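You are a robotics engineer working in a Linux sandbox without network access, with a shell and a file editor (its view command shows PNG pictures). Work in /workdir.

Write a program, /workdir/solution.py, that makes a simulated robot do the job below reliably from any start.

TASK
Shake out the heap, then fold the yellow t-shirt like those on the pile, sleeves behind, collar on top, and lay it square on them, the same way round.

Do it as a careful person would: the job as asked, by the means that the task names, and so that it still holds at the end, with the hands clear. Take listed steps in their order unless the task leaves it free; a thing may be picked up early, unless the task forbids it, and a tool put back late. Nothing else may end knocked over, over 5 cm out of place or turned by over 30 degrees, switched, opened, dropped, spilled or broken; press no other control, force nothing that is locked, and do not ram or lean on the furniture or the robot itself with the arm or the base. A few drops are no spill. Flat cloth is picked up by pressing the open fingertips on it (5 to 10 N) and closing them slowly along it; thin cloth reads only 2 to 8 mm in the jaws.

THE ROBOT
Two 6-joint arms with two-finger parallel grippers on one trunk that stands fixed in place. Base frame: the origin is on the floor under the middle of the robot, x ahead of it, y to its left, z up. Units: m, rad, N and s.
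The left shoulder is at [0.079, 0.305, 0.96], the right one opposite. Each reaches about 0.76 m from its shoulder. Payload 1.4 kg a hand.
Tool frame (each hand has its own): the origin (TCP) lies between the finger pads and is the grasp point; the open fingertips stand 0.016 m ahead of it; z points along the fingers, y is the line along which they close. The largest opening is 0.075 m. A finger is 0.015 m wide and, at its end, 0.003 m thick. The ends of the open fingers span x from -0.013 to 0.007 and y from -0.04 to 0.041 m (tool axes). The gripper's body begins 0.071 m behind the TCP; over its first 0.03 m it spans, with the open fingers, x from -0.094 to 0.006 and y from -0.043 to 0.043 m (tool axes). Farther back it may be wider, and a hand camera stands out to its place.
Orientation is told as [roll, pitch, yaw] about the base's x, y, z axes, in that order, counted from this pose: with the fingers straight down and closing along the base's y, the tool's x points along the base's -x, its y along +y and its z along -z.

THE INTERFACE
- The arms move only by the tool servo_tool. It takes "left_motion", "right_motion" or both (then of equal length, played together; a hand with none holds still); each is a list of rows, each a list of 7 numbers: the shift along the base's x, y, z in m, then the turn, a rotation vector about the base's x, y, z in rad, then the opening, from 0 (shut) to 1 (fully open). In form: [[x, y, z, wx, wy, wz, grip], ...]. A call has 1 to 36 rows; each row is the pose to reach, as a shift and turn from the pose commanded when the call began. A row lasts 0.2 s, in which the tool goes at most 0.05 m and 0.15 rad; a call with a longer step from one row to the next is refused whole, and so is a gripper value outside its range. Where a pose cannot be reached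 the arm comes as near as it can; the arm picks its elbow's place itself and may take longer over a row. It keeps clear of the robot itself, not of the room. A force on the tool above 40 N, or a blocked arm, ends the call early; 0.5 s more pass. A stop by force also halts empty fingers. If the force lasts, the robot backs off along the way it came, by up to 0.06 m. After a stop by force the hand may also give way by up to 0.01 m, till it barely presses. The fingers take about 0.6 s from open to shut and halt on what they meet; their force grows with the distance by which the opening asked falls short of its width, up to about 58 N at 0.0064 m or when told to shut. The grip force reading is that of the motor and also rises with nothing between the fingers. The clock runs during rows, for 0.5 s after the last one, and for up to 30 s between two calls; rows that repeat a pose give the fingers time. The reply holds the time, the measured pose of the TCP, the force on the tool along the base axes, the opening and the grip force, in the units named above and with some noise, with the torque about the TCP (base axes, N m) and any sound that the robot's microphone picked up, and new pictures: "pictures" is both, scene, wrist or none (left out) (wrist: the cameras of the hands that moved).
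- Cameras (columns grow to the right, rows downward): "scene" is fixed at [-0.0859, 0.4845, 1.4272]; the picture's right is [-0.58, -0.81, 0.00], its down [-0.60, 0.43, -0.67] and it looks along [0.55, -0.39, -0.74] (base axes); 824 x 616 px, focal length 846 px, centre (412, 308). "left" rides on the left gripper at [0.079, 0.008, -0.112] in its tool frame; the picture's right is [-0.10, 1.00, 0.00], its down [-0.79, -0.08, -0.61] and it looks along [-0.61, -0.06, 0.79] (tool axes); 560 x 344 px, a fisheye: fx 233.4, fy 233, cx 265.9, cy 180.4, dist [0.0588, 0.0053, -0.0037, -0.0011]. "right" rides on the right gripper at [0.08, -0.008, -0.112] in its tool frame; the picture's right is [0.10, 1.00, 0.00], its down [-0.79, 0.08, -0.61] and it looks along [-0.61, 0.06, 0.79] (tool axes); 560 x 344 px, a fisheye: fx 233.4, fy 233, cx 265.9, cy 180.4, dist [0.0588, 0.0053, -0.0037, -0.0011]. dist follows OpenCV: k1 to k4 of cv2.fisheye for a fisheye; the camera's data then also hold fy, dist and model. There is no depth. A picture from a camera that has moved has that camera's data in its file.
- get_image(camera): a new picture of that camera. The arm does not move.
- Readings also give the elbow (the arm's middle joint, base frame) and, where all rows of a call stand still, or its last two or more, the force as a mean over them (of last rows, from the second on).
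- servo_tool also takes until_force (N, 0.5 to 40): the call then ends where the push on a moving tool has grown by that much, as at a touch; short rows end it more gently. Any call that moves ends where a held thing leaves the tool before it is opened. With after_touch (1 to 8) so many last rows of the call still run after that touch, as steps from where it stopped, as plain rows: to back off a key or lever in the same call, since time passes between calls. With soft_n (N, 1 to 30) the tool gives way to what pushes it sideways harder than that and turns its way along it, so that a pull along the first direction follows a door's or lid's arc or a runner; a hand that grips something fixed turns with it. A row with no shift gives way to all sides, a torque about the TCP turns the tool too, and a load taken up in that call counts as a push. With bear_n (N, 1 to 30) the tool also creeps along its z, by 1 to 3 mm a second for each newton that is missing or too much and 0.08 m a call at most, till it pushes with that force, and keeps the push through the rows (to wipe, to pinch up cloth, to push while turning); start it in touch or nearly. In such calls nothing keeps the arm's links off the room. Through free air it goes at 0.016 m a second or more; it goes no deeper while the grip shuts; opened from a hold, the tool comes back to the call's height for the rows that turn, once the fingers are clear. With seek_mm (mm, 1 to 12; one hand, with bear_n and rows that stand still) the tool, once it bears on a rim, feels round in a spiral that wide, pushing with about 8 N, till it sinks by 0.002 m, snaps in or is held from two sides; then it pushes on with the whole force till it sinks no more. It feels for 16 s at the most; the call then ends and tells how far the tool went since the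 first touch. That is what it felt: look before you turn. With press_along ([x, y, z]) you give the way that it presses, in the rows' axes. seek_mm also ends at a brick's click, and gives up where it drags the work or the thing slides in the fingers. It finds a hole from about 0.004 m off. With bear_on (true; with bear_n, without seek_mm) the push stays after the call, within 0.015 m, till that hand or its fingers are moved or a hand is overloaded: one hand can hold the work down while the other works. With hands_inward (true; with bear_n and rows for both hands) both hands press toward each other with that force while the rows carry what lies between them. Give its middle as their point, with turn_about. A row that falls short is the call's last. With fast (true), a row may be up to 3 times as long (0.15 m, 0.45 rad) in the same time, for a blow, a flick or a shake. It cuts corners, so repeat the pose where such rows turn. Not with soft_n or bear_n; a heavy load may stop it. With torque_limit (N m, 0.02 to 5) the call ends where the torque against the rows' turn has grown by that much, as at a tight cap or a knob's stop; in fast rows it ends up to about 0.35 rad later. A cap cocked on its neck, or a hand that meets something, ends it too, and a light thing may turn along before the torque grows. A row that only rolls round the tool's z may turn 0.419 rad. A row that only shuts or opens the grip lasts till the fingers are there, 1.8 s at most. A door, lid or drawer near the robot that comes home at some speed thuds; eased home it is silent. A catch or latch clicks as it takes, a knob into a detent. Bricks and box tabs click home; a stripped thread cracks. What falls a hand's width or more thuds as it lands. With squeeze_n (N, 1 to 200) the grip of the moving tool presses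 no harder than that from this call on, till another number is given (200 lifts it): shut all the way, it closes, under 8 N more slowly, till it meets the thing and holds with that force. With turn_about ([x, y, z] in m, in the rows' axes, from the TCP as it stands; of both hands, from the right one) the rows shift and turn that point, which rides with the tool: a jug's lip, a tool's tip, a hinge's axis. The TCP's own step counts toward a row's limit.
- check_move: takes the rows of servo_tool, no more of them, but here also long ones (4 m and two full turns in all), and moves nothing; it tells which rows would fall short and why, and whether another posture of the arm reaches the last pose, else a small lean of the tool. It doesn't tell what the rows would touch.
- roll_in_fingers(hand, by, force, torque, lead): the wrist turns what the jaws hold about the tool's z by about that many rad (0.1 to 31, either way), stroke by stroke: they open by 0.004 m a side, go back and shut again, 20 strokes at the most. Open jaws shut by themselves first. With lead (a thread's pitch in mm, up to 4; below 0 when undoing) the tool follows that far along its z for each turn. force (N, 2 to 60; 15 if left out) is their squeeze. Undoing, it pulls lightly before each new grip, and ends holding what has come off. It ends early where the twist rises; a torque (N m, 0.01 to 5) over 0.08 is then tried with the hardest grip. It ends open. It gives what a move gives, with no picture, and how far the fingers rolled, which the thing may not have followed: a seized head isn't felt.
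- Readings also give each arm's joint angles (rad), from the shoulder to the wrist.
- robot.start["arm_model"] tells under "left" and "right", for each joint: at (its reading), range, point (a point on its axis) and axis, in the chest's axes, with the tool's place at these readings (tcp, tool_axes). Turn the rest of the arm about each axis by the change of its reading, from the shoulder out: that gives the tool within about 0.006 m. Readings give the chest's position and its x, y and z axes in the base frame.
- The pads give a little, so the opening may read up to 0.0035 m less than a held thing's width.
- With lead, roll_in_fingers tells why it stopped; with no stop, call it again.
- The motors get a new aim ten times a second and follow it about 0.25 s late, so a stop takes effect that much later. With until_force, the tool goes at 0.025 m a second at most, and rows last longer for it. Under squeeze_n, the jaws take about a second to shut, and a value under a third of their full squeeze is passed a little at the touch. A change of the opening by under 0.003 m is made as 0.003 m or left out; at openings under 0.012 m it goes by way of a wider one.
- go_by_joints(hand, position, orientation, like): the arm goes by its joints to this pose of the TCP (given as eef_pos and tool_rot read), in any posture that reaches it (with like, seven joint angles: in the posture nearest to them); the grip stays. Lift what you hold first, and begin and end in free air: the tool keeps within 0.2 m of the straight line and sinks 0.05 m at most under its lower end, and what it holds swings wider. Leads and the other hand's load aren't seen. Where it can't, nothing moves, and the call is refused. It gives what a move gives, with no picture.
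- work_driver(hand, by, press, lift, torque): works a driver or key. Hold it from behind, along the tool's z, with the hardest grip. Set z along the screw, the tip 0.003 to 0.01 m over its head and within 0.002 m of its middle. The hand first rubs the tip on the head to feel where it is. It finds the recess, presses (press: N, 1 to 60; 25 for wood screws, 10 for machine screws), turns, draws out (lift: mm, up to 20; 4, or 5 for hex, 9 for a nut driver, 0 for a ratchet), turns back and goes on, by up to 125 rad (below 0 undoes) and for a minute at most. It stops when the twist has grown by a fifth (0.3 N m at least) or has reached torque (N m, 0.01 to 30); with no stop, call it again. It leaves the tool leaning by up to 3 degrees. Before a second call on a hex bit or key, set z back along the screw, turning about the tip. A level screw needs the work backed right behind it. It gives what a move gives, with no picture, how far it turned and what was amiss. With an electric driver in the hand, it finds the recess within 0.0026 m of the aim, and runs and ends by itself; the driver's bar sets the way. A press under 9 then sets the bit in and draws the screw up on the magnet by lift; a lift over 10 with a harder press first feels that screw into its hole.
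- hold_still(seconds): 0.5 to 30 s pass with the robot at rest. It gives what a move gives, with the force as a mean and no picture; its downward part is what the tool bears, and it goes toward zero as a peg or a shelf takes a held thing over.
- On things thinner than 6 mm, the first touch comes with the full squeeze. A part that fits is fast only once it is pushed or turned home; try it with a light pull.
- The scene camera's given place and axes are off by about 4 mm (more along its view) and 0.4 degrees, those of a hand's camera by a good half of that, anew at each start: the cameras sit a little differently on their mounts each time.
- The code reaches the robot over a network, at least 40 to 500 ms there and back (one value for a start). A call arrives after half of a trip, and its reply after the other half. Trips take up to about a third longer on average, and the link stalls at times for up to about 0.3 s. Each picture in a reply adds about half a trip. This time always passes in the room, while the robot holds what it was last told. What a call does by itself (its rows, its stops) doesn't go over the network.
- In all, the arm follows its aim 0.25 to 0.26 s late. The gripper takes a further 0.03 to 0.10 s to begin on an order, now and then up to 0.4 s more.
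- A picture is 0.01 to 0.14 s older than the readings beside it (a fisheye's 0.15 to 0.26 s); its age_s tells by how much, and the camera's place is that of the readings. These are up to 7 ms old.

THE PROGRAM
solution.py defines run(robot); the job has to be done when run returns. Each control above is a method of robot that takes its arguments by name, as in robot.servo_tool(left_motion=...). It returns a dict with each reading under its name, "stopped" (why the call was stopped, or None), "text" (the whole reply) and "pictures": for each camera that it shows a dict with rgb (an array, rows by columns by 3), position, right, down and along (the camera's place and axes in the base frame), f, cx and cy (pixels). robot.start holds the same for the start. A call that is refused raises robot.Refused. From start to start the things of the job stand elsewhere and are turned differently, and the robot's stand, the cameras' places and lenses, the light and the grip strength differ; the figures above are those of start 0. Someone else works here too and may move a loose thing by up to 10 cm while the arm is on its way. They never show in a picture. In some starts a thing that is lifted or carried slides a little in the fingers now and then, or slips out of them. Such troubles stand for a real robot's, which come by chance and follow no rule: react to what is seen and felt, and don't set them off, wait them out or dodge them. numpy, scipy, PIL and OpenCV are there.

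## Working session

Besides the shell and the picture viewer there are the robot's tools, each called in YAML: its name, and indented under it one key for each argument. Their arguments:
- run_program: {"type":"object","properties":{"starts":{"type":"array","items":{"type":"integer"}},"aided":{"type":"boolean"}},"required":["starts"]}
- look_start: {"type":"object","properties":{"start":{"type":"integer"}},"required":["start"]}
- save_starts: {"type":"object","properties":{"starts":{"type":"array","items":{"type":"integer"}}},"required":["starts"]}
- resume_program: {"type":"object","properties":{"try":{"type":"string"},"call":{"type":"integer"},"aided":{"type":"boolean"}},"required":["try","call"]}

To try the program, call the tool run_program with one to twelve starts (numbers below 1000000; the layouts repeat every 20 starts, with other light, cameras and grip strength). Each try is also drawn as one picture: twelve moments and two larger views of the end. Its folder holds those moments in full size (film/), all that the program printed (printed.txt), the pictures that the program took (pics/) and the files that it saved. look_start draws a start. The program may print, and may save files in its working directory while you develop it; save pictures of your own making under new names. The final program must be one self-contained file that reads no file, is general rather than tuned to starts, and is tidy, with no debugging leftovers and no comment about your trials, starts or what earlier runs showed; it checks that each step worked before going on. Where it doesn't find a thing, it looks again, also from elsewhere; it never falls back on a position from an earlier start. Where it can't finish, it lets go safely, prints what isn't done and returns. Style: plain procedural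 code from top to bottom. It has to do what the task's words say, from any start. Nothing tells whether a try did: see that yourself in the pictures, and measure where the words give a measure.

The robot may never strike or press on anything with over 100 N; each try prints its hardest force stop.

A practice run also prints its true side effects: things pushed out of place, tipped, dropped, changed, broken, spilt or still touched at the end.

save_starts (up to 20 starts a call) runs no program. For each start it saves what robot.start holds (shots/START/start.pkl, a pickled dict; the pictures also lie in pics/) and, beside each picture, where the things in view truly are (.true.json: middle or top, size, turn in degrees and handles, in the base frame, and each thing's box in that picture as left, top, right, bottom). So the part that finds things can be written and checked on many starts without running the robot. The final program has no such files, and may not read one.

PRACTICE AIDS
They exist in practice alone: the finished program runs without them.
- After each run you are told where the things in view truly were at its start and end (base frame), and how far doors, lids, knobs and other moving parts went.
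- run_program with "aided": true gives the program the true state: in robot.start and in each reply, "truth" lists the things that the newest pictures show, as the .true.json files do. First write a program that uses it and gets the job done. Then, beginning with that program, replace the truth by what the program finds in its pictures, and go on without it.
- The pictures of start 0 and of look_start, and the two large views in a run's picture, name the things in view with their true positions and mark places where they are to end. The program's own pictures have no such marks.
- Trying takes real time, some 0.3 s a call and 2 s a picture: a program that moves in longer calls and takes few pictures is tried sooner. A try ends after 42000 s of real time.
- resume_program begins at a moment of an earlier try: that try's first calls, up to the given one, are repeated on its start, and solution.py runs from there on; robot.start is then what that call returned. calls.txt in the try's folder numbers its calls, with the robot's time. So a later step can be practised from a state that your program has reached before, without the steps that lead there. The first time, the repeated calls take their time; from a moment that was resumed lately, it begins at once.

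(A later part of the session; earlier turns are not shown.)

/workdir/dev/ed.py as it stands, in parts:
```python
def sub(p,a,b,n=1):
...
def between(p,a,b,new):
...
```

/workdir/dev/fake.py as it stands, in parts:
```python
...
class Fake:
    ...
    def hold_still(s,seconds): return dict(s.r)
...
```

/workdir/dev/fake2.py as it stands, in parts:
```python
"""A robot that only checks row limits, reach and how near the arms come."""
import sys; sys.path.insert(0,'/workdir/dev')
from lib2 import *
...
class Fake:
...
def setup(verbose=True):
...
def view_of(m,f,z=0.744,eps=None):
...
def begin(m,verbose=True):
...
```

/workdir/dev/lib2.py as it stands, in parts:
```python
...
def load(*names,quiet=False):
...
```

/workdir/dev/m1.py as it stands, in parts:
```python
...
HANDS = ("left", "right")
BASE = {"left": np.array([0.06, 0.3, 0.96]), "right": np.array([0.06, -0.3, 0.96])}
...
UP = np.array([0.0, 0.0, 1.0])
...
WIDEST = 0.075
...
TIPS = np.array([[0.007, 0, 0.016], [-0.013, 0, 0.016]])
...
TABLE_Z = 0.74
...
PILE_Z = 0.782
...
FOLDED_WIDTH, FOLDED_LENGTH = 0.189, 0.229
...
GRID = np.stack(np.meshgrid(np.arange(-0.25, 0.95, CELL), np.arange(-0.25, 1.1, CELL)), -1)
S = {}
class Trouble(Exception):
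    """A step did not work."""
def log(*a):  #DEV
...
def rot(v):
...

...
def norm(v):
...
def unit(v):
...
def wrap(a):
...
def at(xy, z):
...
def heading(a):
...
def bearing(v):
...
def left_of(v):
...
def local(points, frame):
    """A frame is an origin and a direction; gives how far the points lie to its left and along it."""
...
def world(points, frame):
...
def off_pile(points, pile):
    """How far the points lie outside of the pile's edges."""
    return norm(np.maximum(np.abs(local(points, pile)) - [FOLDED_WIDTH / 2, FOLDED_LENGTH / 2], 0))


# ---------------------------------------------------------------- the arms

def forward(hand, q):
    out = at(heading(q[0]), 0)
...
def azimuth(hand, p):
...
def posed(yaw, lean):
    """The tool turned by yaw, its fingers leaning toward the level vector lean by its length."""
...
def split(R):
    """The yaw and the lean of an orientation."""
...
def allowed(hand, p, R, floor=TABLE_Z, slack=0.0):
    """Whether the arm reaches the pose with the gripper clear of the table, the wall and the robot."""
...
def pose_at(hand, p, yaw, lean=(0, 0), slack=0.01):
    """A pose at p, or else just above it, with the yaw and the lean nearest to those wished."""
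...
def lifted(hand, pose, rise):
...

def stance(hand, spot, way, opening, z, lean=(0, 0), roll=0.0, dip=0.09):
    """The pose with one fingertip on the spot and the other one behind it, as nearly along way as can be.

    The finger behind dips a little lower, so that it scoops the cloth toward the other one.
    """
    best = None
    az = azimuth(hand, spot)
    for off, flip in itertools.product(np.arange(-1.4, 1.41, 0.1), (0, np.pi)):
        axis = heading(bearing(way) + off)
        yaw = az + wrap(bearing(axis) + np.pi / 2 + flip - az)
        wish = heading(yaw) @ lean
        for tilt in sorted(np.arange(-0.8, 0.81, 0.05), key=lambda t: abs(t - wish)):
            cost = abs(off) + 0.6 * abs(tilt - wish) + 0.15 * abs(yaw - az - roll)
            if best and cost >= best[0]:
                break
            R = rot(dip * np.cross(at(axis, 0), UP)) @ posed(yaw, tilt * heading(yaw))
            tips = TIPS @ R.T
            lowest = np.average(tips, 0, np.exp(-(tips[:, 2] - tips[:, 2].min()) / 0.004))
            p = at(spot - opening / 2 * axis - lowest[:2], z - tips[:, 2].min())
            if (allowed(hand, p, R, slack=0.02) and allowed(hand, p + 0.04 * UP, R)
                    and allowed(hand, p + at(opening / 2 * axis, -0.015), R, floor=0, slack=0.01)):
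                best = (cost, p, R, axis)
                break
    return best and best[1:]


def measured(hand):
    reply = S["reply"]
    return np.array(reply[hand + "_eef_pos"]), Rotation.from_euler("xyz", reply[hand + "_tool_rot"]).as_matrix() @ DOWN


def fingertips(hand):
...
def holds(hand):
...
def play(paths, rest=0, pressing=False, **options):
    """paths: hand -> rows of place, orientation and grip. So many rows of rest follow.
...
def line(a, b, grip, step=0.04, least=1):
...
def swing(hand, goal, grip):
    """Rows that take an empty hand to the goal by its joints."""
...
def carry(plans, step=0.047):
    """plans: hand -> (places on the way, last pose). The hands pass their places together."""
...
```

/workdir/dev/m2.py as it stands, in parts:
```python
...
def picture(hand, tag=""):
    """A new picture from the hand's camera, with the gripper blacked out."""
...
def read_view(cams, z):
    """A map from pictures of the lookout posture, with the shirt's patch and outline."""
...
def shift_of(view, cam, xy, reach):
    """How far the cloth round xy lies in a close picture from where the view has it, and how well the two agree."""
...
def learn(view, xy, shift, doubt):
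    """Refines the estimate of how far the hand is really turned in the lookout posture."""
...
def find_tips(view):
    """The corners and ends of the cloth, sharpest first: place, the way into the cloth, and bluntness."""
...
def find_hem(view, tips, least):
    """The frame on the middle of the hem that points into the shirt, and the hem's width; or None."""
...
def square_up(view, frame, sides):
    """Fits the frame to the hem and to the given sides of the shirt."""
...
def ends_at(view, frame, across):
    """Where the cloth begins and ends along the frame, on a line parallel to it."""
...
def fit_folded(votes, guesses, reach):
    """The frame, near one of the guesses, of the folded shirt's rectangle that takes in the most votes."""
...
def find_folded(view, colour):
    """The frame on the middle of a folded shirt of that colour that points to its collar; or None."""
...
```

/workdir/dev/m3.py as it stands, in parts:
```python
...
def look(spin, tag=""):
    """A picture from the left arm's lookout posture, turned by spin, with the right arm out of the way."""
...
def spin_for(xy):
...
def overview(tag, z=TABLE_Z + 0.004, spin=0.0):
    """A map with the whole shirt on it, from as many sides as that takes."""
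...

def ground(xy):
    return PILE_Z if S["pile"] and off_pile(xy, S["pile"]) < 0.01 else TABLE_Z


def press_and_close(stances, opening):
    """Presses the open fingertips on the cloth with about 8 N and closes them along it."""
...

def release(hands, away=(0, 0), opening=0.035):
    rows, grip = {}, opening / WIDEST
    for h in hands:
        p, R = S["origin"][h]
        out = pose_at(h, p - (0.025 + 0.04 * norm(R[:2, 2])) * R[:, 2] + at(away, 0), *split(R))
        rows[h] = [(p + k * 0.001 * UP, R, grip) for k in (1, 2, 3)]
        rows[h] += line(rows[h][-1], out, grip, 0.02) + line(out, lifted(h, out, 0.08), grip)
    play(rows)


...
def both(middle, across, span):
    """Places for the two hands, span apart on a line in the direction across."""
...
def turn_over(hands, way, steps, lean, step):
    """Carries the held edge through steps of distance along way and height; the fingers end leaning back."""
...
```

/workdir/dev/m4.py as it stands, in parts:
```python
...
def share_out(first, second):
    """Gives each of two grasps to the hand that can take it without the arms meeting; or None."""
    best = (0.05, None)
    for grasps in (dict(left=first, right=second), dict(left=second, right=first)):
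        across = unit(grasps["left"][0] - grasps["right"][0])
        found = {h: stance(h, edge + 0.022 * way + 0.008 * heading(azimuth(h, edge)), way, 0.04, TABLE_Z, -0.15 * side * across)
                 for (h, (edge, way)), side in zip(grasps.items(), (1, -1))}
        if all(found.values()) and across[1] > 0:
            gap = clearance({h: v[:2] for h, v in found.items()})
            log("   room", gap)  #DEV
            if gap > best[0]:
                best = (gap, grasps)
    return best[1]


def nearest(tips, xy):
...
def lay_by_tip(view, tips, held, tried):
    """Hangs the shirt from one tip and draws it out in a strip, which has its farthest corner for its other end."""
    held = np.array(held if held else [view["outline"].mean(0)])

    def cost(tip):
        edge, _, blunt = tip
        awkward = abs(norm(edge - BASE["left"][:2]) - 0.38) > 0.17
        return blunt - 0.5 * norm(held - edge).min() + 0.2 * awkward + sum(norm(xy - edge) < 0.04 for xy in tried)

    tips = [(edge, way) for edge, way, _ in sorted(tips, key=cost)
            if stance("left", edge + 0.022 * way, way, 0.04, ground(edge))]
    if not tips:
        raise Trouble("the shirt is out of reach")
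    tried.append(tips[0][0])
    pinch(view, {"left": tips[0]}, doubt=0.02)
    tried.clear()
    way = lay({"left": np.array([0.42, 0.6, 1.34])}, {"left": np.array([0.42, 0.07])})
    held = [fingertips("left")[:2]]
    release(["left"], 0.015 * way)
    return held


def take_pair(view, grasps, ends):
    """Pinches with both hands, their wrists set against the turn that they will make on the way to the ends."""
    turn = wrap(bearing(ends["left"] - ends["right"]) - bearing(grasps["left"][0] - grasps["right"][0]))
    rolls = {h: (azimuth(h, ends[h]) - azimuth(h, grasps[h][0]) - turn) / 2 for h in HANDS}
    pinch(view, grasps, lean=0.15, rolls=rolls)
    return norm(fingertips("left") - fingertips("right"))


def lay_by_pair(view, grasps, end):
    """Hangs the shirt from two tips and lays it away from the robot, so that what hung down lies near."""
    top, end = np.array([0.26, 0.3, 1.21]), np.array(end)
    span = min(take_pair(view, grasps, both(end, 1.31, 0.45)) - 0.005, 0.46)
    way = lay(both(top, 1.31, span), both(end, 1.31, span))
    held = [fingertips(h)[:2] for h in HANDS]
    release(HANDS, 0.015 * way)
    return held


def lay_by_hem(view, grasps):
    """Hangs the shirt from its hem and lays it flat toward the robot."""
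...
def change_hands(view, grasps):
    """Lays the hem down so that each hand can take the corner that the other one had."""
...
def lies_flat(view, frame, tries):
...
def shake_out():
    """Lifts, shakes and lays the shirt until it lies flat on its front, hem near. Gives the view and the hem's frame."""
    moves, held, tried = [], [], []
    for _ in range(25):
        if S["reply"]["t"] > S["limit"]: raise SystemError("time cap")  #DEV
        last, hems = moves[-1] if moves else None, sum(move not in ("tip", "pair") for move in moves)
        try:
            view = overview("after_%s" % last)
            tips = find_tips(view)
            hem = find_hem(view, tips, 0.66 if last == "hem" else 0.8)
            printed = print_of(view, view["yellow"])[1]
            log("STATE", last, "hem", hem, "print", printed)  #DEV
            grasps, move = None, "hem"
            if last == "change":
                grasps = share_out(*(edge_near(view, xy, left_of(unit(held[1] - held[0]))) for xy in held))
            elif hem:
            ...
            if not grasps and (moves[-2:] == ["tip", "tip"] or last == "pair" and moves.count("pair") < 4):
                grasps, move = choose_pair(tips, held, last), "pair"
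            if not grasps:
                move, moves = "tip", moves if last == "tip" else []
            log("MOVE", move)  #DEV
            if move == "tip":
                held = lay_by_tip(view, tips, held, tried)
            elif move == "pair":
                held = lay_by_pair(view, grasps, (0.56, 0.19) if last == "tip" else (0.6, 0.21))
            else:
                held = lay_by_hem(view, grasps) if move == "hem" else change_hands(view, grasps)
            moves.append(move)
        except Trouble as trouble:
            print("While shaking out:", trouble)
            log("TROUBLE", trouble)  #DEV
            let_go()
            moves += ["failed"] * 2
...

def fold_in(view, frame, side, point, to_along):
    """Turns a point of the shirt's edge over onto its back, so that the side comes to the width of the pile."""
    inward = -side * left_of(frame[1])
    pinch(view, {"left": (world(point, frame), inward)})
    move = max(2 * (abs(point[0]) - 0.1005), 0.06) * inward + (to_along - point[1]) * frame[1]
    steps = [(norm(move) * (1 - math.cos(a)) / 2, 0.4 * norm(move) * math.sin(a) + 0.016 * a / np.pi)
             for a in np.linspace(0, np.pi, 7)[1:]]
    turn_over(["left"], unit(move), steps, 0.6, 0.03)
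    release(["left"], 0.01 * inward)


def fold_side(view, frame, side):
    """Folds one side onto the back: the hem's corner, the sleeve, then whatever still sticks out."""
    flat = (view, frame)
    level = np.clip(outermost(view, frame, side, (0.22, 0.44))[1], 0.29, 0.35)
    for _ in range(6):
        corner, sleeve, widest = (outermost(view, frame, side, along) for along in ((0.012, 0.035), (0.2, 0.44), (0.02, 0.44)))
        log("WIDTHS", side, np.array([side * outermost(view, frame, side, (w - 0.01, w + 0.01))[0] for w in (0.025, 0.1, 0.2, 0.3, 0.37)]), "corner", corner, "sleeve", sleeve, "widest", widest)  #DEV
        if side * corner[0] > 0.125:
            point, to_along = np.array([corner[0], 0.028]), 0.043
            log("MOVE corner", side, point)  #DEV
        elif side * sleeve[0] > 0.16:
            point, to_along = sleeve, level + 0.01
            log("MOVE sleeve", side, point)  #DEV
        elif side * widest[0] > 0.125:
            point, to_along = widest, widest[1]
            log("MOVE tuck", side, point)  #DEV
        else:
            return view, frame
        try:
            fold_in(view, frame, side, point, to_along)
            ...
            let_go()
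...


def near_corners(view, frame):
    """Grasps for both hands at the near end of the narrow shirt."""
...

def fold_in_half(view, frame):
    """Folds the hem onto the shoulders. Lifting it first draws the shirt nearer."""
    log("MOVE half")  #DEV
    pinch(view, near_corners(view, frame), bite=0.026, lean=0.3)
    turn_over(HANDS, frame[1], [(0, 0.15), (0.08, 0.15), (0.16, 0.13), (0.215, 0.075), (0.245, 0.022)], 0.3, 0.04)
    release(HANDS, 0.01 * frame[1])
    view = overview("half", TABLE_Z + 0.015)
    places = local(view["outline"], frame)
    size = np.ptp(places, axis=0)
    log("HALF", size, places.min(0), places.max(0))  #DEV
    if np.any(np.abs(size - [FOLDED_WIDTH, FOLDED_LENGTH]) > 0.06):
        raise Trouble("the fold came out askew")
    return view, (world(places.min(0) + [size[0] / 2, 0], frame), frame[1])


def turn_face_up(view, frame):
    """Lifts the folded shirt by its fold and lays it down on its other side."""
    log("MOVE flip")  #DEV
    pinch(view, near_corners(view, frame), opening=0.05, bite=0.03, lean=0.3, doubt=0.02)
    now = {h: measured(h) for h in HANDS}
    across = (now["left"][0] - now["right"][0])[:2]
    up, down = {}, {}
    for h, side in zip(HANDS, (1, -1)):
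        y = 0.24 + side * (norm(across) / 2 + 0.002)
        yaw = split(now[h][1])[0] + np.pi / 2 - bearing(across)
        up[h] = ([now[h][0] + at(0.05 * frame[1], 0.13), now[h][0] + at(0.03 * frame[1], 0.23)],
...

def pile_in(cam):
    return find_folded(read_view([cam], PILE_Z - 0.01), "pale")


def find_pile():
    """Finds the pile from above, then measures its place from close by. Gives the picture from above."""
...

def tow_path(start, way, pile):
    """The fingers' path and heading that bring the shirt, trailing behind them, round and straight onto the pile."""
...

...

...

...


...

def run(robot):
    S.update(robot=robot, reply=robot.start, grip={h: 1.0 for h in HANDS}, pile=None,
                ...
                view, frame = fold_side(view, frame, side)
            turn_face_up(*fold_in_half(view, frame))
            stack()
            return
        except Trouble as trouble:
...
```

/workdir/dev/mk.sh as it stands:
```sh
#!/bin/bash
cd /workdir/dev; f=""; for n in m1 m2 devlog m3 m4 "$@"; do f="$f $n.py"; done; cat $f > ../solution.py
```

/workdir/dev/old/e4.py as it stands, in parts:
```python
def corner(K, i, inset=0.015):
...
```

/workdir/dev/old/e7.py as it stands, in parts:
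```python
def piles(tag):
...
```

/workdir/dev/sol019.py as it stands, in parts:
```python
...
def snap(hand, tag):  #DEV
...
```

View /workdir/view/a.png

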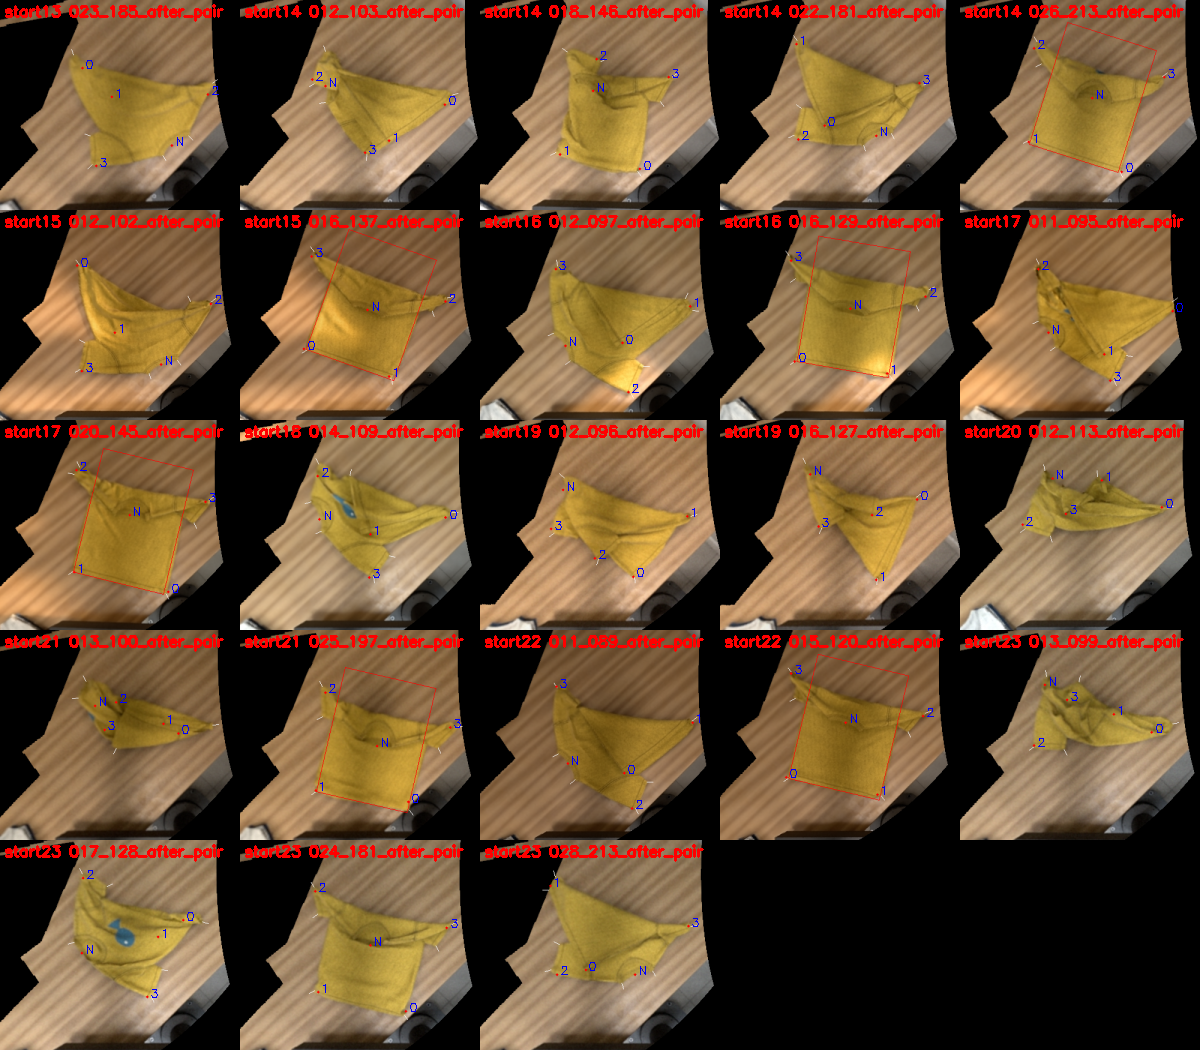

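```bash
cd /workdir/dev; mkdir -p old/v021; cp m1.py m2.py m3.py m4.py old/v021/; cat ed.py; cat > /tmp/e1.py <<'EOF'
import sys; sys.path.insert(0,'/workdir/dev')
from ed import *
between('m1','def stance(hand','def measured(hand)','''def stance(hand, edge, way, bite, lean=(0, 0), roll=0.0, dip=0.09):
    """How to stand on the cloth with one fingertip bite inside its edge and the other one outside; or None.

    Gives place, orientation, closing direction and opening. The outer finger dips a little lower, so that
    it scoops the cloth toward the inner one. Where the edge is too far away the bite goes deeper.
    """
    best = None
    for depth in bite + np.array([0, 0.012, 0.025, 0.04]):
        spot, opening = edge + depth * way, min(depth + 0.018, WIDEST)
        az = azimuth(hand, spot)
        for off, flip in itertools.product(sorted(np.arange(-1.4, 1.41, 0.1), key=abs), (0, np.pi)):
            axis = heading(bearing(way) + off)
            yaw = az + wrap(bearing(axis) + np.pi / 2 + flip - az)
            wish = heading(yaw) @ lean
            for tilt in sorted(np.arange(-0.56, 0.57, 0.07), key=lambda t: abs(t - wish)):
                cost = abs(off) + 0.6 * abs(tilt - wish) + 0.15 * abs(yaw - az - roll) + 25 * (depth - bite)
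                if best and cost >= best[0]:
                    break
                R = rot(dip * np.cross(at(axis, 0), UP)) @ posed(yaw, tilt * heading(yaw))
                tips = TIPS @ R.T
                lowest = np.average(tips, 0, np.exp(-(tips[:, 2] - tips[:, 2].min()) / 0.004))
                p = at(spot - opening / 2 * axis - lowest[:2], ground(spot) - tips[:, 2].min())
                if (allowed(hand, p, R, slack=0.02) and allowed(hand, p + 0.04 * UP, R)
                        and allowed(hand, p + at(opening / 2 * axis, -0.015), R, floor=0, slack=0.01)):
                    best = (cost, p, R, axis, opening)
                    break
    return best and best[1:]


''')
sub('m1','''[FOLDED_WIDTH / 2, FOLDED_LENGTH / 2], 0))
''','''[FOLDED_WIDTH / 2, FOLDED_LENGTH / 2], 0))


def ground(xy):
    return PILE_Z if S["pile"] and off_pile(xy, S["pile"]) < 0.01 else TABLE_Z
''')
between('m3','def ground(xy)','def release(hands','''def press_and_close(stances):
    """Presses the open fingertips on the cloth with about 8 N and closes them along it."""
    rows, grips = {}, {h: opening / WIDEST for h, (*_, opening) in stances.items()}
    for h, (p, R, _, _) in stances.items():
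        high, near, deep = ((p + z * UP, R) for z in (0.032, 0.012, 0.007 * norm(R[:2, 2]) - 0.006))
        rows[h] = swing(h, high, grips[h]) + line(high, near, grips[h], 0.021) + line(near, deep, grips[h], 0.007)
    play(rows, pressing=True)
    for _ in range(4):
        lack = {h: 8 - S["reply"][h + "_force"][2] for h in stances}
        rows = {h: [(S["origin"][h][0] - np.clip(lack[h] / 1200, -0.008, 0.006) * UP, R, grips[h])]
                for h, (_, R, _, _) in stances.items() if abs(lack[h]) > 3}
        if not rows:
            break
        play(rows, pressing=True)
    play({h: [(S["origin"][h][0] + at(axis, 0) * opening / 2 * slid, R, grips[h] * (1 - shut))
              for slid, shut in ((0.5, 0.25), (0.75, 0.5), (1, 0.75), (1, 1))]
          for h, (_, R, axis, opening) in stances.items()}, pressing=True)


def pinch(view, grasps, bite=0.022, lean=0.0, rolls=None, doubt=0.01):
    """grasps: hand -> (a point on the cloth's edge, the way into the cloth). Gives the bite that took hold.

    Each hand corrects its aim by a close picture. One that comes up empty looks again and bites deeper.
    """
    middle = np.mean([edge for edge, _ in grasps.values()], 0)
    shifts = {h: np.zeros(2) for h in grasps}
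    rolls = dict(rolls or {h: 0 for h in grasps})

    def stance_of(h, depth=bite, dip=0.09):
        edge, way = grasps[h]
        found = stance(h, edge + shifts[h], way, depth, lean * unit(middle - edge), rolls[h], dip)
        if not found:
            raise Trouble("the shirt's edge is out of reach")
        rolls[h] = wrap(split(found[1])[0] - azimuth(h, found[0]))
        return found

    rows = {}
    for h in grasps:
        *pose, _, opening = stance_of(h)
        high = lifted(h, pose, 0.11)
        rows[h] = swing(h, high, opening / WIDEST) + line(high, lifted(h, pose, 0.06), opening / WIDEST, 0.03)
        log("PINCH", h, grasps[h], split(pose[1]), "r %.3f" % norm(pose[0][:2] - BASE[h][:2]), "opening %.3f" % opening)  #DEV
    for depth, dip in ((bite, 0.09), (1.5 * bite, 0.16), (2 * bite, 0.04)):
        play(rows, rest=1)
        for h in rows:
            before = shifts[h]
            shifts[h], agreement = shift_of(view, picture(h, "hover"), grasps[h][0], 0.08)
            log("shift", h, shifts[h], "agree %.2f" % agreement)  #DEV
            if norm(shifts[h] - before) > 0.025:
                play({h: swing(h, lifted(h, stance_of(h)[:2], 0.06), S["grip"][h])}, rest=2)
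                shifts[h], agreement = shift_of(view, picture(h, "hover"), grasps[h][0], 0.08)
                log("shift again", h, shifts[h], "agree %.2f" % agreement)  #DEV
            if agreement < 0.5:
                raise Trouble("the shirt is not where it lay")
            if depth == bite:
                learn(view, grasps[h][0], shifts[h], doubt if h == "left" else 2 * doubt)
        log("eps", np.linalg.solve(S["weight"], S["evidence"]))  #DEV
        press_and_close({h: stance_of(h, depth, dip) for h in rows})
        rows = {h: line(S["origin"][h], lifted(h, measured(h), 0.07), 0.7, least=4) for h in rows if not holds(h)}
        if not rows:
            return depth
        log("EMPTY", list(rows))  #DEV
    raise Trouble("the fingers got no hold on the shirt")


''')
sub('m4','''        found = {h: stance(h, edge + 0.022 * way + 0.008 * heading(azimuth(h, edge)), way, 0.04, TABLE_Z, -0.15 * side * across)''',
'''        found = {h: stance(h, edge + 0.01 * heading(azimuth(h, edge)), way, 0.025, -0.15 * side * across)''')
sub('m4','''    tips = [(edge, way) for edge, way, _ in sorted(tips, key=cost)
            if stance("left", edge + 0.022 * way, way, 0.04, ground(edge))]
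    if not tips:
        raise Trouble("the shirt is out of reach")
    tried.append(tips[0][0])
    pinch(view, {"left": tips[0]}, doubt=0.02)
''','''    grasp = next(((edge, way) for edge, way, _ in sorted(tips, key=cost) if stance("left", edge, way, 0.033)), None)
    if not grasp:
        raise Trouble("the shirt is out of reach")
    tried.append(grasp[0])
    pinch(view, {"left": grasp}, 0.033, doubt=0.02)
''')
sub('m4','def take_pair(view, grasps, ends):','def take_pair(view, grasps, ends, bite=0.022):')
sub('m4','pinch(view, grasps, lean=0.15, rolls=rolls)','pinch(view, grasps, bite, lean=0.15, rolls=rolls)')
sub('m4','take_pair(view, grasps, both(end, 1.31, 0.45)) - 0.005','take_pair(view, grasps, both(end, 1.31, 0.45), 0.028) - 0.005')
sub('m4','(0.56, 0.19) if last','(0.55, 0.187) if last')
sub('m4','view = overview("after_%s" % last)','view = overview("after_%s" % last, TABLE_Z + (0.004 if last == "hem" else 0.008))')
sub('m4','''    pinch(view, {"left": (world(point, frame), inward)})
    move = max(2 * (abs(point[0]) - 0.1005), 0.06) * inward''','''    bite = pinch(view, {"left": (world(point, frame), inward)})
    move = max(2 * (abs(point[0]) - bite - crease), 0.06) * inward''')
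sub('m4','def fold_in(view, frame, side, point, to_along):','def fold_in(view, frame, side, point, to_along, crease):')
sub('m4','point, to_along = np.array([corner[0], 0.028]), 0.043','point, to_along, crease = np.array([corner[0], 0.028]), 0.043, 0.087')
sub('m4','point, to_along = sleeve, level + 0.01','point, to_along, crease = sleeve, level + 0.01, 0.0785')
sub('m4','point, to_along = widest, widest[1]','point, to_along, crease = widest, widest[1], 0.0785')
sub('m4','fold_in(view, frame, side, point, to_along)\n','fold_in(view, frame, side, point, to_along, crease)\n')
between('m4','def fold_in_half','def pile_in','''def fold_in_half(view, frame):
    """Folds the hem onto the shoulders. Lifting it first draws the shirt nearer."""
    log("MOVE half")  #DEV
    pinch(view, near_corners(view, frame), 0.026, lean=0.3)
    turn_over(HANDS, frame[1], [(0, 0.15), (0.09, 0.16), (0.19, 0.14), (0.26, 0.08), (0.295, 0.022)], 0.3, 0.04)
    release(HANDS, 0.01 * frame[1])


def measure_folded(way):
    """The view, and the frame on the middle of the folded shirt's fold that points to its collar, and its length."""
    view = overview("half", TABLE_Z + 0.015)
    ways = heading(bearing(way) + np.radians(np.arange(-10, 10.1, 1)))
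    _, frame = fit_folded(2.0 * view["patch"] - 1, [(GRID[view["patch"]].mean(0), way) for way in ways], 0.03)
    places = local(view["outline"], frame)
    ends = np.array([ends_at(view, frame, u) for u in np.linspace(-0.07, 0.07, 9)])
    near, far = np.median(ends[:, 0]), np.quantile(ends[:, 1], 0.7)
    log("HALF", frame, np.ptp(places, axis=0), places.min(0), places.max(0), near, far, ends.T)  #DEV
    if np.any(np.abs(np.ptp(places, axis=0) - [FOLDED_WIDTH, FOLDED_LENGTH]) > 0.06):
        raise Trouble("the fold came out askew")
    return view, (world([(places[:, 0].min() + places[:, 0].max()) / 2, near], frame), frame[1]), far - near


# ---------------------------------------------------------------- stacking

''')
between('m4','def tow_path','def run(robot)','''def lay_on_pile(view, frame, length):
    """Lifts the folded shirt by the middle of its fold and lays it on the pile, collar first and front up."""
    log("MOVE place")  #DEV
    pile = S["pile"]
    hang = length + 0.018 - pinch(view, {"left": frame}, 0.03, rolls={"left": -1.8}, doubt=0.02)
    p, R = measured("left")
    yaw = split(R)[0] + bearing(-pile[1]) - bearing(frame[1])
    peel = [p + hang * at(along * frame[1], height) for along, height in ((0.1, 0.45), (0.35, 0.85), (0.5, 1.1), (0.5, 1.45))]
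    carry({"left": (peel[:-1], pose_at("left", peel[-1], split(R)[0]))}, 0.03)
    snap("scene", "peeled")  #DEV
    collar = (pile[0] + length / 2 * pile[1], -pile[1])
    steps = hang * np.array([(-0.12, 1.25), (-0.12, 1.12), (0, 1), (0.3, 0.82), (0.6, 0.58), (0.85, 0.33), (1.02, 0.16)])
    places = [at(world([0, along], collar), PILE_Z + 0.016 + height) for along, height in steps]
    carry({"left": ([], pose_at("left", places[0], yaw))}, 0.03)
    hold = S["robot"].hold_still(seconds=1)  #DEV
    snap("left", "hanging")  #DEV
    for a, b in ((1, 3), (3, 5)):  #DEV
        carry({"left": (places[a:b - 1], pose_at("left", places[b - 1], yaw))}, 0.02)  #DEV
        snap("left", "laying")  #DEV
    carry({"left": (places[5:-1], pose_at("left", places[-1], yaw, 0.3 * pile[1]))}, 0.02)
    snap("left", "laid")  #DEV
    release(["left"], -0.012 * pile[1], 0.04)


def stack(way):
    """Lays the folded shirt on the pile and checks how it lies there."""
    above = find_pile()
    lay_on_pile(*measure_folded(way))
    snap("left", "released")  #DEV
    pile = pile_in(above)
    view = read_view([look(spin_for(pile[0]), "final")], PILE_Z + 0.012)
    folded = find_folded(view, "yellow")
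    log("FINAL", folded and (local(folded[0], pile), wrap(bearing(folded[1]) - bearing(pile[1]))), S.get("truth"), S.get("true pile"))  #DEV


''')
sub('m4','''            turn_face_up(*fold_in_half(view, frame))
            stack()
''','''            fold_in_half(view, frame)
            stack(frame[1])
''')
EOF
python3 /tmp/e1.py; python3 - <<'EOF'
import pickle, numpy as np
d=pickle.load(open('/workdir/runs/021_start21/shot_037_317_left_side.pkl','rb'))
print(repr(d['weight'].round(0)), repr(d['evidence'].round(1)), d['frame'], d['truth'])
EOF
sed -n 140,150p ../runs/021_start21/calls.txt | cut -c1-200; cat /tmp/t_dry.py; cat fake2.py; cat lib2.py
```

```text
def sub(p,a,b,n=1):
    p='/workdir/dev/%s.py'%p
    s=open(p).read(); assert s.count(a)>=1,(p,a); assert n==0 or s.count(a)==1,('many',p,a); open(p,'w').write(s.replace(a,b))
def between(p,a,b,new):
    p='/workdir/dev/%s.py'%p
    s=open(p).read(); i=s.index(a); j=s.index(b,i+1) if b else len(s); open(p,'w').write(s[:i]+new+s[j:])
array([[ 21398.,   3522., -13123.],
       [  3522.,  29907.,  -2011.],
       [-13123.,  -2011.,  14535.]]) array([-533.5, 1200. ,  508.7]) (array([0.27307784, 0.31245275]), array([ 0.95052768, -0.31063989])) [{'name': 'yellow t-shirt', 'centre': [0.461, 0.245, 0.749], 'corners': [[0.249, 0.232, 0.746], [0.633, 0.119, 0.742], [0.666, 0.286, 0.749], [0.295, 0.377, 0.753]], 'top_z': 0.776, 'own_corners': [[0.31, 0.254, 0.762], [0.276, 0.328, 0.765], [0.57, 0.193, 0.748], [0.553, 0.161, 0.751]], 'lies_open': 0.49, 'neck': [0.639, 0.172, 0.743]}]
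140 301.9 s servo_tool
141 302.7 s servo_tool
142 308.9 s servo_tool
143 311.3 s servo_tool
144 313.5 s servo_tool
145 317.4 s servo_tool
146 317.5 s get_image
147 321.6 s servo_tool
148 321.7 s get_image
149 321.9 s get_image
150 323.8 s servo_tool
import sys; sys.path.insert(0,'/workdir/dev')
from fake2 import *
import time
m=setup(); r=begin(m)
def stage(s): print('==',s); m.look(0)
t0=time.time(); r.verbose='-v' in sys.argv
stage('tip'); v=view_of(m,'007_start0/shot_*heap.pkl'); held=m.lay_by_tip(v,m.find_tips(v),[],[])
stage('ends'); g=m.share_out((np.array([0.42,0.55]),np.array([0,-1.])),(np.array([0.42,0.05]),np.array([0,1.]))); held=m.lay_by_pair(v,g,(0.56,0.19))
stage('peak'); v=view_of(m,'007_start10/shot_*first.pkl'); tips=m.find_tips(v); g=m.share_out(m.nearest(tips,[0.3,0.2]),m.nearest(tips,[0.63,0.5])); held=m.lay_by_pair(v,g,(0.6,0.21))
stage('hem'); v=view_of(m,'007_start10/shot_*second.pkl'); fr,w=m.find_hem(v,m.find_tips(v),0.8); c=[(m.world([u,m.ends_at(v,fr,u)[0]],fr),fr[1]) for u in (w/2-0.02,0.02-w/2)]
g=m.share_out(*c); m.lay_by_hem(v,g)
stage('change'); held=m.change_hands(v,g)
stage('hem2'); a=m.left_of(m.unit(held[1]-held[0])); g=m.share_out((held[0]-0.02*a,a),(held[1]-0.02*a,a)); print(g); m.lay_by_hem(v,g)
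stage('sleeve'); v=view_of(m,'009_start10/shot_*laid.pkl'); fr=m.square_up(v,m.find_hem(v,m.find_tips(v),0.66)[0],(1,-1)); m.log=print; print(m.lies_flat(v,fr,1)); m.log=lambda *a:None
fr=(np.array([0.25,0.32]),m.heading(1.29-np.pi/2))
for s in (1,-1):
    stage('corner'); m.fold_in(v,fr,s,np.array([s*0.155,0.028]),0.043); stage('sleeve'); m.fold_in(v,fr,s,np.array([s*0.235,0.33]),0.34)
stage('half'); nc=m.near_corners; m.near_corners=lambda v,fr:{h:(m.world([u,0],fr),fr[1]) for h,u in zip(m.HANDS,(0.075,-0.075))}
v2=view_of(m,'013_start10/shot_*half.pkl',0.755); m.overview=lambda *a:v2
m.fold_in_half(v,fr); stage('flip'); m.turn_face_up(v2,(m.world([0,0.125],fr),fr[1]))
v3=view_of(m,'014_start10/shot_*flipped.pkl',0.755); m.overview=lambda *a:v3
P=pickle.load(open('/tmp/piles.pkl','rb'))
for k,t in P.items():
  for off in ((0,0),(0.012,-0.025)):
    print('== stack',k); pile=(np.array(t['centre'][:2])+off,m.heading(np.radians(t['yaw']+90))); m.pile_in=lambda c:pile
    ff=m.fit_folded; m.fit_folded=lambda votes,g,reach:(1,pile) if reach==0.04 else ff(votes,g,reach)
    m.log=lambda *a:print(a[1],np.array(a[2]),a[3][0]) if a[0]=='TOW poses' else None
    m.stack(); m.fit_folded=ff
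print(time.time()-t0)
"""A robot that only checks row limits, reach and how near the arms come."""
import sys; sys.path.insert(0,'/workdir/dev')
from lib2 import *
from scipy.spatial.transform import Rotation as Rt
def skeleton(m,h,p,R):
    q=m.inverse(h,p,R); out=m.at(m.heading(q[0]),0); w=lambda a:np.sin(a)*out+np.cos(a)*m.UP
    a=m.BASE[h]+0.02*out; b=a+0.264*w(q[1]); c=b+0.2522*w(q[1]+q[2]-0.24); d=p-R@m.TOOL; e=p+R@[-0.044,0,-0.08]
    return np.vstack([np.linspace(u,v,8) for u,v in ((a,b),(b,c),(c,d),(d,e),(e,p))]+[p+m.HULL@R.T])
class Fake:
    class Refused(Exception): pass
    def __init__(s,m,sid=10):
        s.m=m; s.start=pickle.load(open(f'/workdir/shots/{sid}/start.pkl','rb')); s.r=dict(s.start); s.r['stopped']=None; s.r['text']=''; s.cam=None; s.verbose=True
        s.pose={h:(np.array(s.r[h+'_eef_pos']),Rt.from_euler('xyz',s.r[h+'_tool_rot']).as_matrix()@m.DOWN) for h in m.HANDS}
    def servo_tool(s,fast=False,**k):
        m=s.m; hs=[h for h in m.HANDS if h+'_motion' in k]; n=len(k[hs[0]+'_motion']); assert n<=36
        p0=dict(s.pose); near=1; notes=set()
        for i in range(n):
            for h in hs:
                r=k[h+'_motion'][i]; p=p0[h][0]+r[:3]; R=m.rot(r[3:6])@p0[h][1]; f=3 if fast else 1
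                assert 0<=r[6]<=1
                assert np.linalg.norm(p-s.pose[h][0])<=0.05*f,('step',p,s.pose[h][0]); assert np.linalg.norm(m.rotvec(R@s.pose[h][1].T))<=0.15*f,'turn'
                q=m.inverse(h,p,R)
                if np.any(q<m.LOW-0.025) or np.any(q>m.HIGH+0.025) or q[2]<0.25: notes.add('OUT %s %s %s'%(h,p.round(2),q.round(2)))
                if m.room(p,R)<0.004: notes.add('ROOM %s %.3f'%(h,m.room(p,R)))
                if p[2]<0.74: notes.add('LOW '+h)
                s.pose[h]=(p,R); s.r[h+'_opening']=max(0.004,r[6]*0.075)
            near=min(near,m.clearance(s.pose))
        for h in hs:
            p,R=s.pose[h]; s.r[h+'_force']=[0,0,8.]; s.r[h+'_eef_pos']=list(p); s.r[h+'_tool_rot']=list(Rt.from_matrix(R@m.DOWN).as_euler('xyz'))
        s.r['t']+=0.2*n+0.7
        if s.verbose or notes or near<0.02: print('  t=%.1f n=%d'%(s.r['t'],n),*['%s %s y%.1f l%s'%(h[0],s.pose[h][0].round(3),m.split(s.pose[h][1])[0],m.split(s.pose[h][1])[1].round(1)) for h in hs],'near %.3f'%near,list(notes)[:2] or '')
        return dict(s.r)
    def get_image(s,camera): return dict(pictures={camera:s.start['pictures'][camera]})
def setup(verbose=True):
    m=load('m1','m2','m3','m4',quiet=True); m.snap=lambda *a:None
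    m.shift_of=lambda *a:(np.zeros(2),1)
    return m
def view_of(m,f,z=0.744,eps=None):
    old=dict(m.S); cam=cam_of(m,shot(glob.glob('/workdir/runs/'+f)[0])); v=m.read_view([cam],z); m.S.update(old); return v
def begin(m,verbose=True):
    r=Fake(m); r.verbose=verbose
    m.S.update(robot=r,reply=r.r,grip={h:1. for h in m.HANDS},pile=None,weight=np.eye(3)*400,evidence=np.zeros(3),limit=1e9)
    m.S['origin']={h:m.measured(h) for h in m.HANDS}
    return r
import sys,glob,pickle,numpy as np,cv2,types
sys.path.insert(0,'/workdir/dev')
from mont import mont
def load(*names,quiet=False):
    m=types.ModuleType('m'); g=m.__dict__
    exec(compile(''.join(open('/workdir/dev/%s.py'%n).read() for n in names),'joined','exec'),g)
    g['log']=(lambda *a:None) if quiet else print
    g['keep']=lambda *a:None
    return m
def shot(f): return pickle.load(open(f,'rb'))
def cam_of(m,d):
    """runs the program's own picture() on a saved shot"""
    h=d['hand']; p,R=d['pose']
    class Rb:
        def get_image(s,camera): return dict(pictures={h:d['cam']})
    m.S.update(robot=Rb(),reply={h+'_eef_pos':p,h+'_tool_rot':m.Rotation.from_matrix(R@m.DOWN).as_euler('xyz'),h+'_opening':d['opening']})
    cam=m.picture(h)
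    if 'weight' in d: m.S.update(weight=d['weight'],evidence=d['evidence'])
    else: m.S.update(weight=np.eye(3)*400,evidence=400*cam['axes'].T@d.get('turn',np.zeros(3)))
    return cam
def crop(im,x0=0.1,x1=0.85,y0=-0.1,y1=0.7,scale=1.0):
    i=lambda v:int(round((v+0.25)/0.002))
    im=np.ascontiguousarray(im[max(0,i(y0)):i(y1),max(0,i(x0)):i(x1)].swapaxes(0,1)[::-1,::-1])
    return cv2.resize(im,None,fx=scale,fy=scale,interpolation=cv2.INTER_AREA if scale<1 else cv2.INTER_LINEAR) if scale!=1 else im
def px(xy): return tuple(int(round((v+0.25)/0.002)) for v in xy[:2])
def truth_of(d,name='yellow'):
    for t in d.get('truth') or []:
        if name in t['name']: return t
def name(f): return f.split('/')[-2][4:]+' '+f.split('/')[-1][5:-4].replace('_left','').replace('_right','R')
def box(m,im,frame,hw,w0,w1,col):
    cv2.polylines(im,[np.int32([px(m.world(q,frame)) for q in ((hw,w0),(hw,w1),(-hw,w1),(-hw,w0))])],True,col,1)
```

```bash
cd /workdir/dev; cat > x_place.py <<'EOF'


def run(robot):
    S.update(robot=robot, reply=robot.start, grip={h: 0.1 for h in HANDS}, pile=None, limit=1e9,
             weight=np.array([[21398., 3522., -13123.], [3522., 29907., -2011.], [-13123., -2011., 14535.]]), evidence=np.array([-533.5, 1200., 508.7]))
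    S["origin"] = {h: measured(h) for h in HANDS}
    frame = (np.array([0.27307784, 0.31245275]), np.array([0.95052768, -0.31063989]))
    try:
        view = read_view([picture("left", "side")], TABLE_Z + 0.004)
        fold_in_half(view, frame)
        stack(frame[1])
    except Exception:
        import traceback
        log(traceback.format_exc())
EOF
cat >> fake2.py <<'EOF'
Fake.hold_still=lambda s,seconds:dict(s.r)
EOF
cat > /tmp/t_dry.py <<'EOF'
import sys; sys.path.insert(0,'/workdir/dev')
from fake2 import *
import time
m=setup(); r=begin(m)
def stage(s): print('==',s,'%.1f'%(time.time()-t0)); m.look(0)
t0=time.time(); r.verbose='-v' in sys.argv
stage('tip'); v=view_of(m,'007_start0/shot_*heap.pkl'); held=m.lay_by_tip(v,m.find_tips(v),[],[])
stage('ends'); g=m.share_out((np.array([0.42,0.55]),np.array([0,-1.])),(np.array([0.42,0.05]),np.array([0,1.]))); held=m.lay_by_pair(v,g,(0.55,0.187))
stage('peak'); v=view_of(m,'007_start10/shot_*first.pkl'); tips=m.find_tips(v); g=m.share_out(m.nearest(tips,[0.3,0.2]),m.nearest(tips,[0.63,0.5])); held=m.lay_by_pair(v,g,(0.6,0.21))
stage('hem'); v=view_of(m,'007_start10/shot_*second.pkl'); fr,w=m.find_hem(v,m.find_tips(v),0.8); c=[(m.world([u,m.ends_at(v,fr,u)[0]],fr),fr[1]) for u in (w/2-0.02,0.02-w/2)]
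g=m.share_out(*c); m.lay_by_hem(v,g)
stage('change'); held=m.change_hands(v,g)
stage('hem2'); a=m.left_of(m.unit(held[1]-held[0])); g=m.share_out((held[0]-0.02*a,a),(held[1]-0.02*a,a)); print(g); m.lay_by_hem(v,g)
stage('sleeve'); v=view_of(m,'009_start10/shot_*laid.pkl'); fr=m.square_up(v,m.find_hem(v,m.find_tips(v),0.66)[0],(1,-1)); m.log=print; print(m.lies_flat(v,fr,1)); m.log=lambda *a:None
fr=(np.array([0.25,0.32]),m.heading(1.29-np.pi/2))
for s in (1,-1):
    stage('corner'); m.fold_in(v,fr,s,np.array([s*0.155,0.028]),0.043,0.087); stage('sleeve'); m.fold_in(v,fr,s,np.array([s*0.235,0.33]),0.34,0.0785)
stage('half'); nc=m.near_corners; m.near_corners=lambda v,fr:{h:(m.world([u,0],fr),fr[1]) for h,u in zip(m.HANDS,(0.075,-0.075))}
v2=view_of(m,'021_start21/shot_*half.pkl',0.755); m.overview=lambda *a:v2
m.fold_in_half(v,fr); m.log=print; res=m.measure_folded(fr[1]); m.log=lambda *a:None
P=pickle.load(open('/tmp/piles.pkl','rb'))
for k,t in P.items():
  for off in ((0,0),(0.012,-0.025)):
    pile=(np.array(t['centre'][:2])+off,m.heading(np.radians(t['yaw']+90))); m.S['pile']=pile; m.look(0)
    rel=m.release; m.release=lambda *a:(print('== stack',k,pile[0].round(3),m.fingertips('left').round(3),m.local(m.fingertips('left')[:2],pile).round(3),m.split(m.measured('left')[1])[1].round(2),'yaw err %.2f'%m.wrap(m.split(m.measured('left')[1])[0]-m.bearing(pile[1])-np.pi/2)),rel(*a))
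    m.lay_on_pile(res[0],res[1],0.22); m.release=rel
print(time.time()-t0)
EOF
python3 /tmp/t_dry.py
```

```text
== tip 0.0
== ends 0.3
== peak 0.8
== hem 2.1
== change 2.8
== hem2 3.0
{'left': (array([0.304, 0.175]), array([0.719, 0.695])), 'right': (array([ 0.491, -0.019]), array([0.719, 0.695]))}
== sleeve 3.4
FLAT? body 1.000 corner 0.98 length 0.419 sleeve 0.22 (array([0.247, 0.336]), array([ 0.935, -0.355]))
True
== corner 3.6
== sleeve 3.6
== corner 3.7
== sleeve 3.8
== half 3.9
HALF (array([0.499, 0.241]), array([ 0.951, -0.31 ])) [0.198 0.246] [-0.099 -0.119] [0.1   0.128] -0.11541864163570696 0.11748857715372117 [[-0.115 -0.117 -0.119 -0.119 -0.117 -0.115 -0.113 -0.109 -0.106]
 [ 0.118  0.112  0.111  0.112  0.117  0.128  0.126  0.116  0.112]]
== stack 0 [0.078 0.584] [0.012 0.513 0.816] [-0.    -0.097] [0.2  0.22] yaw err -0.00
== stack 0 [0.09  0.559] [0.024 0.486 0.816] [-0.001 -0.098] [0.2  0.14] yaw err 0.00
== stack 1 [0.046 0.622] [-0.038  0.573  0.816] [ 0.    -0.097] [0.26 0.15] yaw err 0.00
== stack 1 [0.058 0.597] [-0.026  0.548  0.816] [ 0.    -0.097] [0.26 0.15] yaw err 0.00
== stack 2 [0.011 0.572] [-0.06   0.506  0.816] [-0.    -0.097] [0.22 0.2 ] yaw err 0.00
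== stack 2 [0.023 0.547] [-0.048  0.478  0.816] [-0.002 -0.099] [0.22 0.04] yaw err 0.00
== stack 3 [0.    0.594] [-0.072  0.529  0.816] [ 0.    -0.097] [0.22 0.2 ] yaw err 0.00
== stack 3 [0.012 0.569] [-0.06   0.504  0.816] [ 0.    -0.097] [0.22 0.2 ] yaw err 0.00
== stack 4 [0.089 0.601] [0.053 0.511 0.816] [ 0.    -0.097] [0.11 0.28] yaw err 0.00
== stack 4 [0.101 0.576] [0.065 0.482 0.815] [-0.001 -0.101] [0.11 0.04] yaw err 0.00
== stack 10 [0.048 0.572] [-0.015  0.497  0.816] [-0.    -0.097] [0.19 0.23] yaw err 0.00
== stack 10 [0.06  0.547] [-0.003  0.467  0.816] [-0.003 -0.101] [ 0.19 -0.09] yaw err 0.00
== stack 11 [0.095 0.602] [0.027 0.532 0.816] [-0.    -0.097] [0.21 0.22] yaw err 0.00
== stack 11 [0.107 0.577] [0.039 0.507 0.816] [ 0.    -0.097] [0.21 0.22] yaw err 0.00
== stack 12 [-0.026  0.585] [-0.102  0.524  0.816] [-0.    -0.097] [0.23 0.19] yaw err 0.00
== stack 12 [-0.014  0.56 ] [-0.09   0.499  0.816] [ 0.    -0.097] [0.23 0.19] yaw err 0.00
== stack 13 [0.04  0.641] [-0.038  0.582  0.816] [ 0.    -0.097] [0.24 0.18] yaw err 0.00
== stack 13 [0.052 0.616] [-0.026  0.557  0.816] [ 0.    -0.097] [0.24 0.18] yaw err 0.00
== stack 14 [0.045 0.658] [0.009 0.568 0.816] [-0.    -0.097] [0.11 0.28] yaw err 0.00
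== stack 14 [0.057 0.633] [0.021 0.543 0.816] [-0.    -0.097] [0.11 0.28] yaw err 0.00
== stack 15 [0.031 0.655] [-0.013  0.568  0.816] [-0.    -0.097] [0.14 0.27] yaw err 0.00
== stack 15 [0.043 0.63 ] [-0.001  0.543  0.816] [-0.    -0.097] [0.14 0.27] yaw err 0.00
== stack 16 [0.066 0.591] [0.003 0.516 0.816] [-0.    -0.097] [0.19 0.23] yaw err 0.00
== stack 16 [0.078 0.566] [0.015 0.491 0.816] [-0.    -0.097] [0.19 0.23] yaw err 0.00
== stack 17 [0.049 0.563] [0.006 0.456 0.822] [-0.002 -0.115] [-0.2  -0.92] yaw err 0.00
  t=1071.9 n=15 l [0.021 0.444 0.876] y2.7 l[ 0.  -0.4] near 0.368 ['ROOM left 0.001', 'ROOM left 0.004']
== stack 17 [0.061 0.538] [0.022 0.438 0.861] [-0.003 -0.107] [ 0.04 -0.36] yaw err 0.00
== stack 18 [0.032 0.614] [-0.02   0.531  0.816] [ 0.    -0.097] [0.16 0.25] yaw err 0.00
== stack 18 [0.044 0.589] [-0.008  0.506  0.816] [-0.    -0.097] [0.16 0.25] yaw err 0.00
== stack 19 [0.042 0.565] [-0.052  0.54   0.816] [ 0.    -0.097] [0.29 0.08] yaw err 0.00
== stack 19 [0.054 0.54 ] [-0.04   0.515  0.816] [ 0.    -0.097] [0.29 0.08] yaw err 0.00
== stack 6 [0.026 0.636] [-0.017  0.548  0.816] [ 0.    -0.097] [0.13 0.27] yaw err 0.00
== stack 6 [0.038 0.611] [-0.005  0.523  0.816] [ 0.    -0.097] [0.13 0.27] yaw err 0.00
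== stack 7 [0.07  0.641] [-0.013  0.589  0.816] [ 0.    -0.097] [0.25 0.16] yaw err 0.00
== stack 7 [0.082 0.616] [-0.001  0.564  0.816] [ 0.    -0.097] [0.25 0.16] yaw err 0.00
== stack 8 [0.069 0.629] [-0.024  0.599  0.816] [ 0.    -0.097] [0.29 0.09] yaw err 0.00
== stack 8 [0.081 0.604] [-0.012  0.574  0.816] [ 0.    -0.097] [0.29 0.09] yaw err 0.00
9.33043098449707
```

```bash
cd /workdir/dev; ./mk.sh x_place; python3 -c "import ast;ast.parse(open('/workdir/solution.py').read())"
```

```text
(no output)
```

resume_program:
  try: "021_start21"
  call: 145
  aided: true

```text
start 21: the program ran to its end; ended at 391 s after 39 calls; force stops 0; side effects: none; picture: runs/022_start21/film.png
truly, at the start (base frame, m): yellow t-shirt middle [0.314, 0.372, 0.767], its own corners (two of the hem, then the upper outer ends) [[0.301, 0.428, 0.742], [0.244, 0.367, 0.742], [0.228, 0.327, 0.741], [0.363, 0.45, 0.741]], the middle of its top edge [0.335, 0.27, 0.749], 20% lying open; folded white t-shirt middle [0.046, 0.622, 0.771], turned -60.0 degrees; folded blue t-shirt middle [0.053, 0.629, 0.75], turned -62.0 degrees
truly, at the end (base frame, m): yellow t-shirt middle [0.043, 0.648, 0.8], its own corners (two of the hem, then the upper outer ends) [[0.077, 0.743, 0.788], [0.091, 0.632, 0.783], [0.07, 0.684, 0.812], [0.051, 0.778, 0.744]], the middle of its top edge [0.1, 0.693, 0.803], 25% lying open
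```

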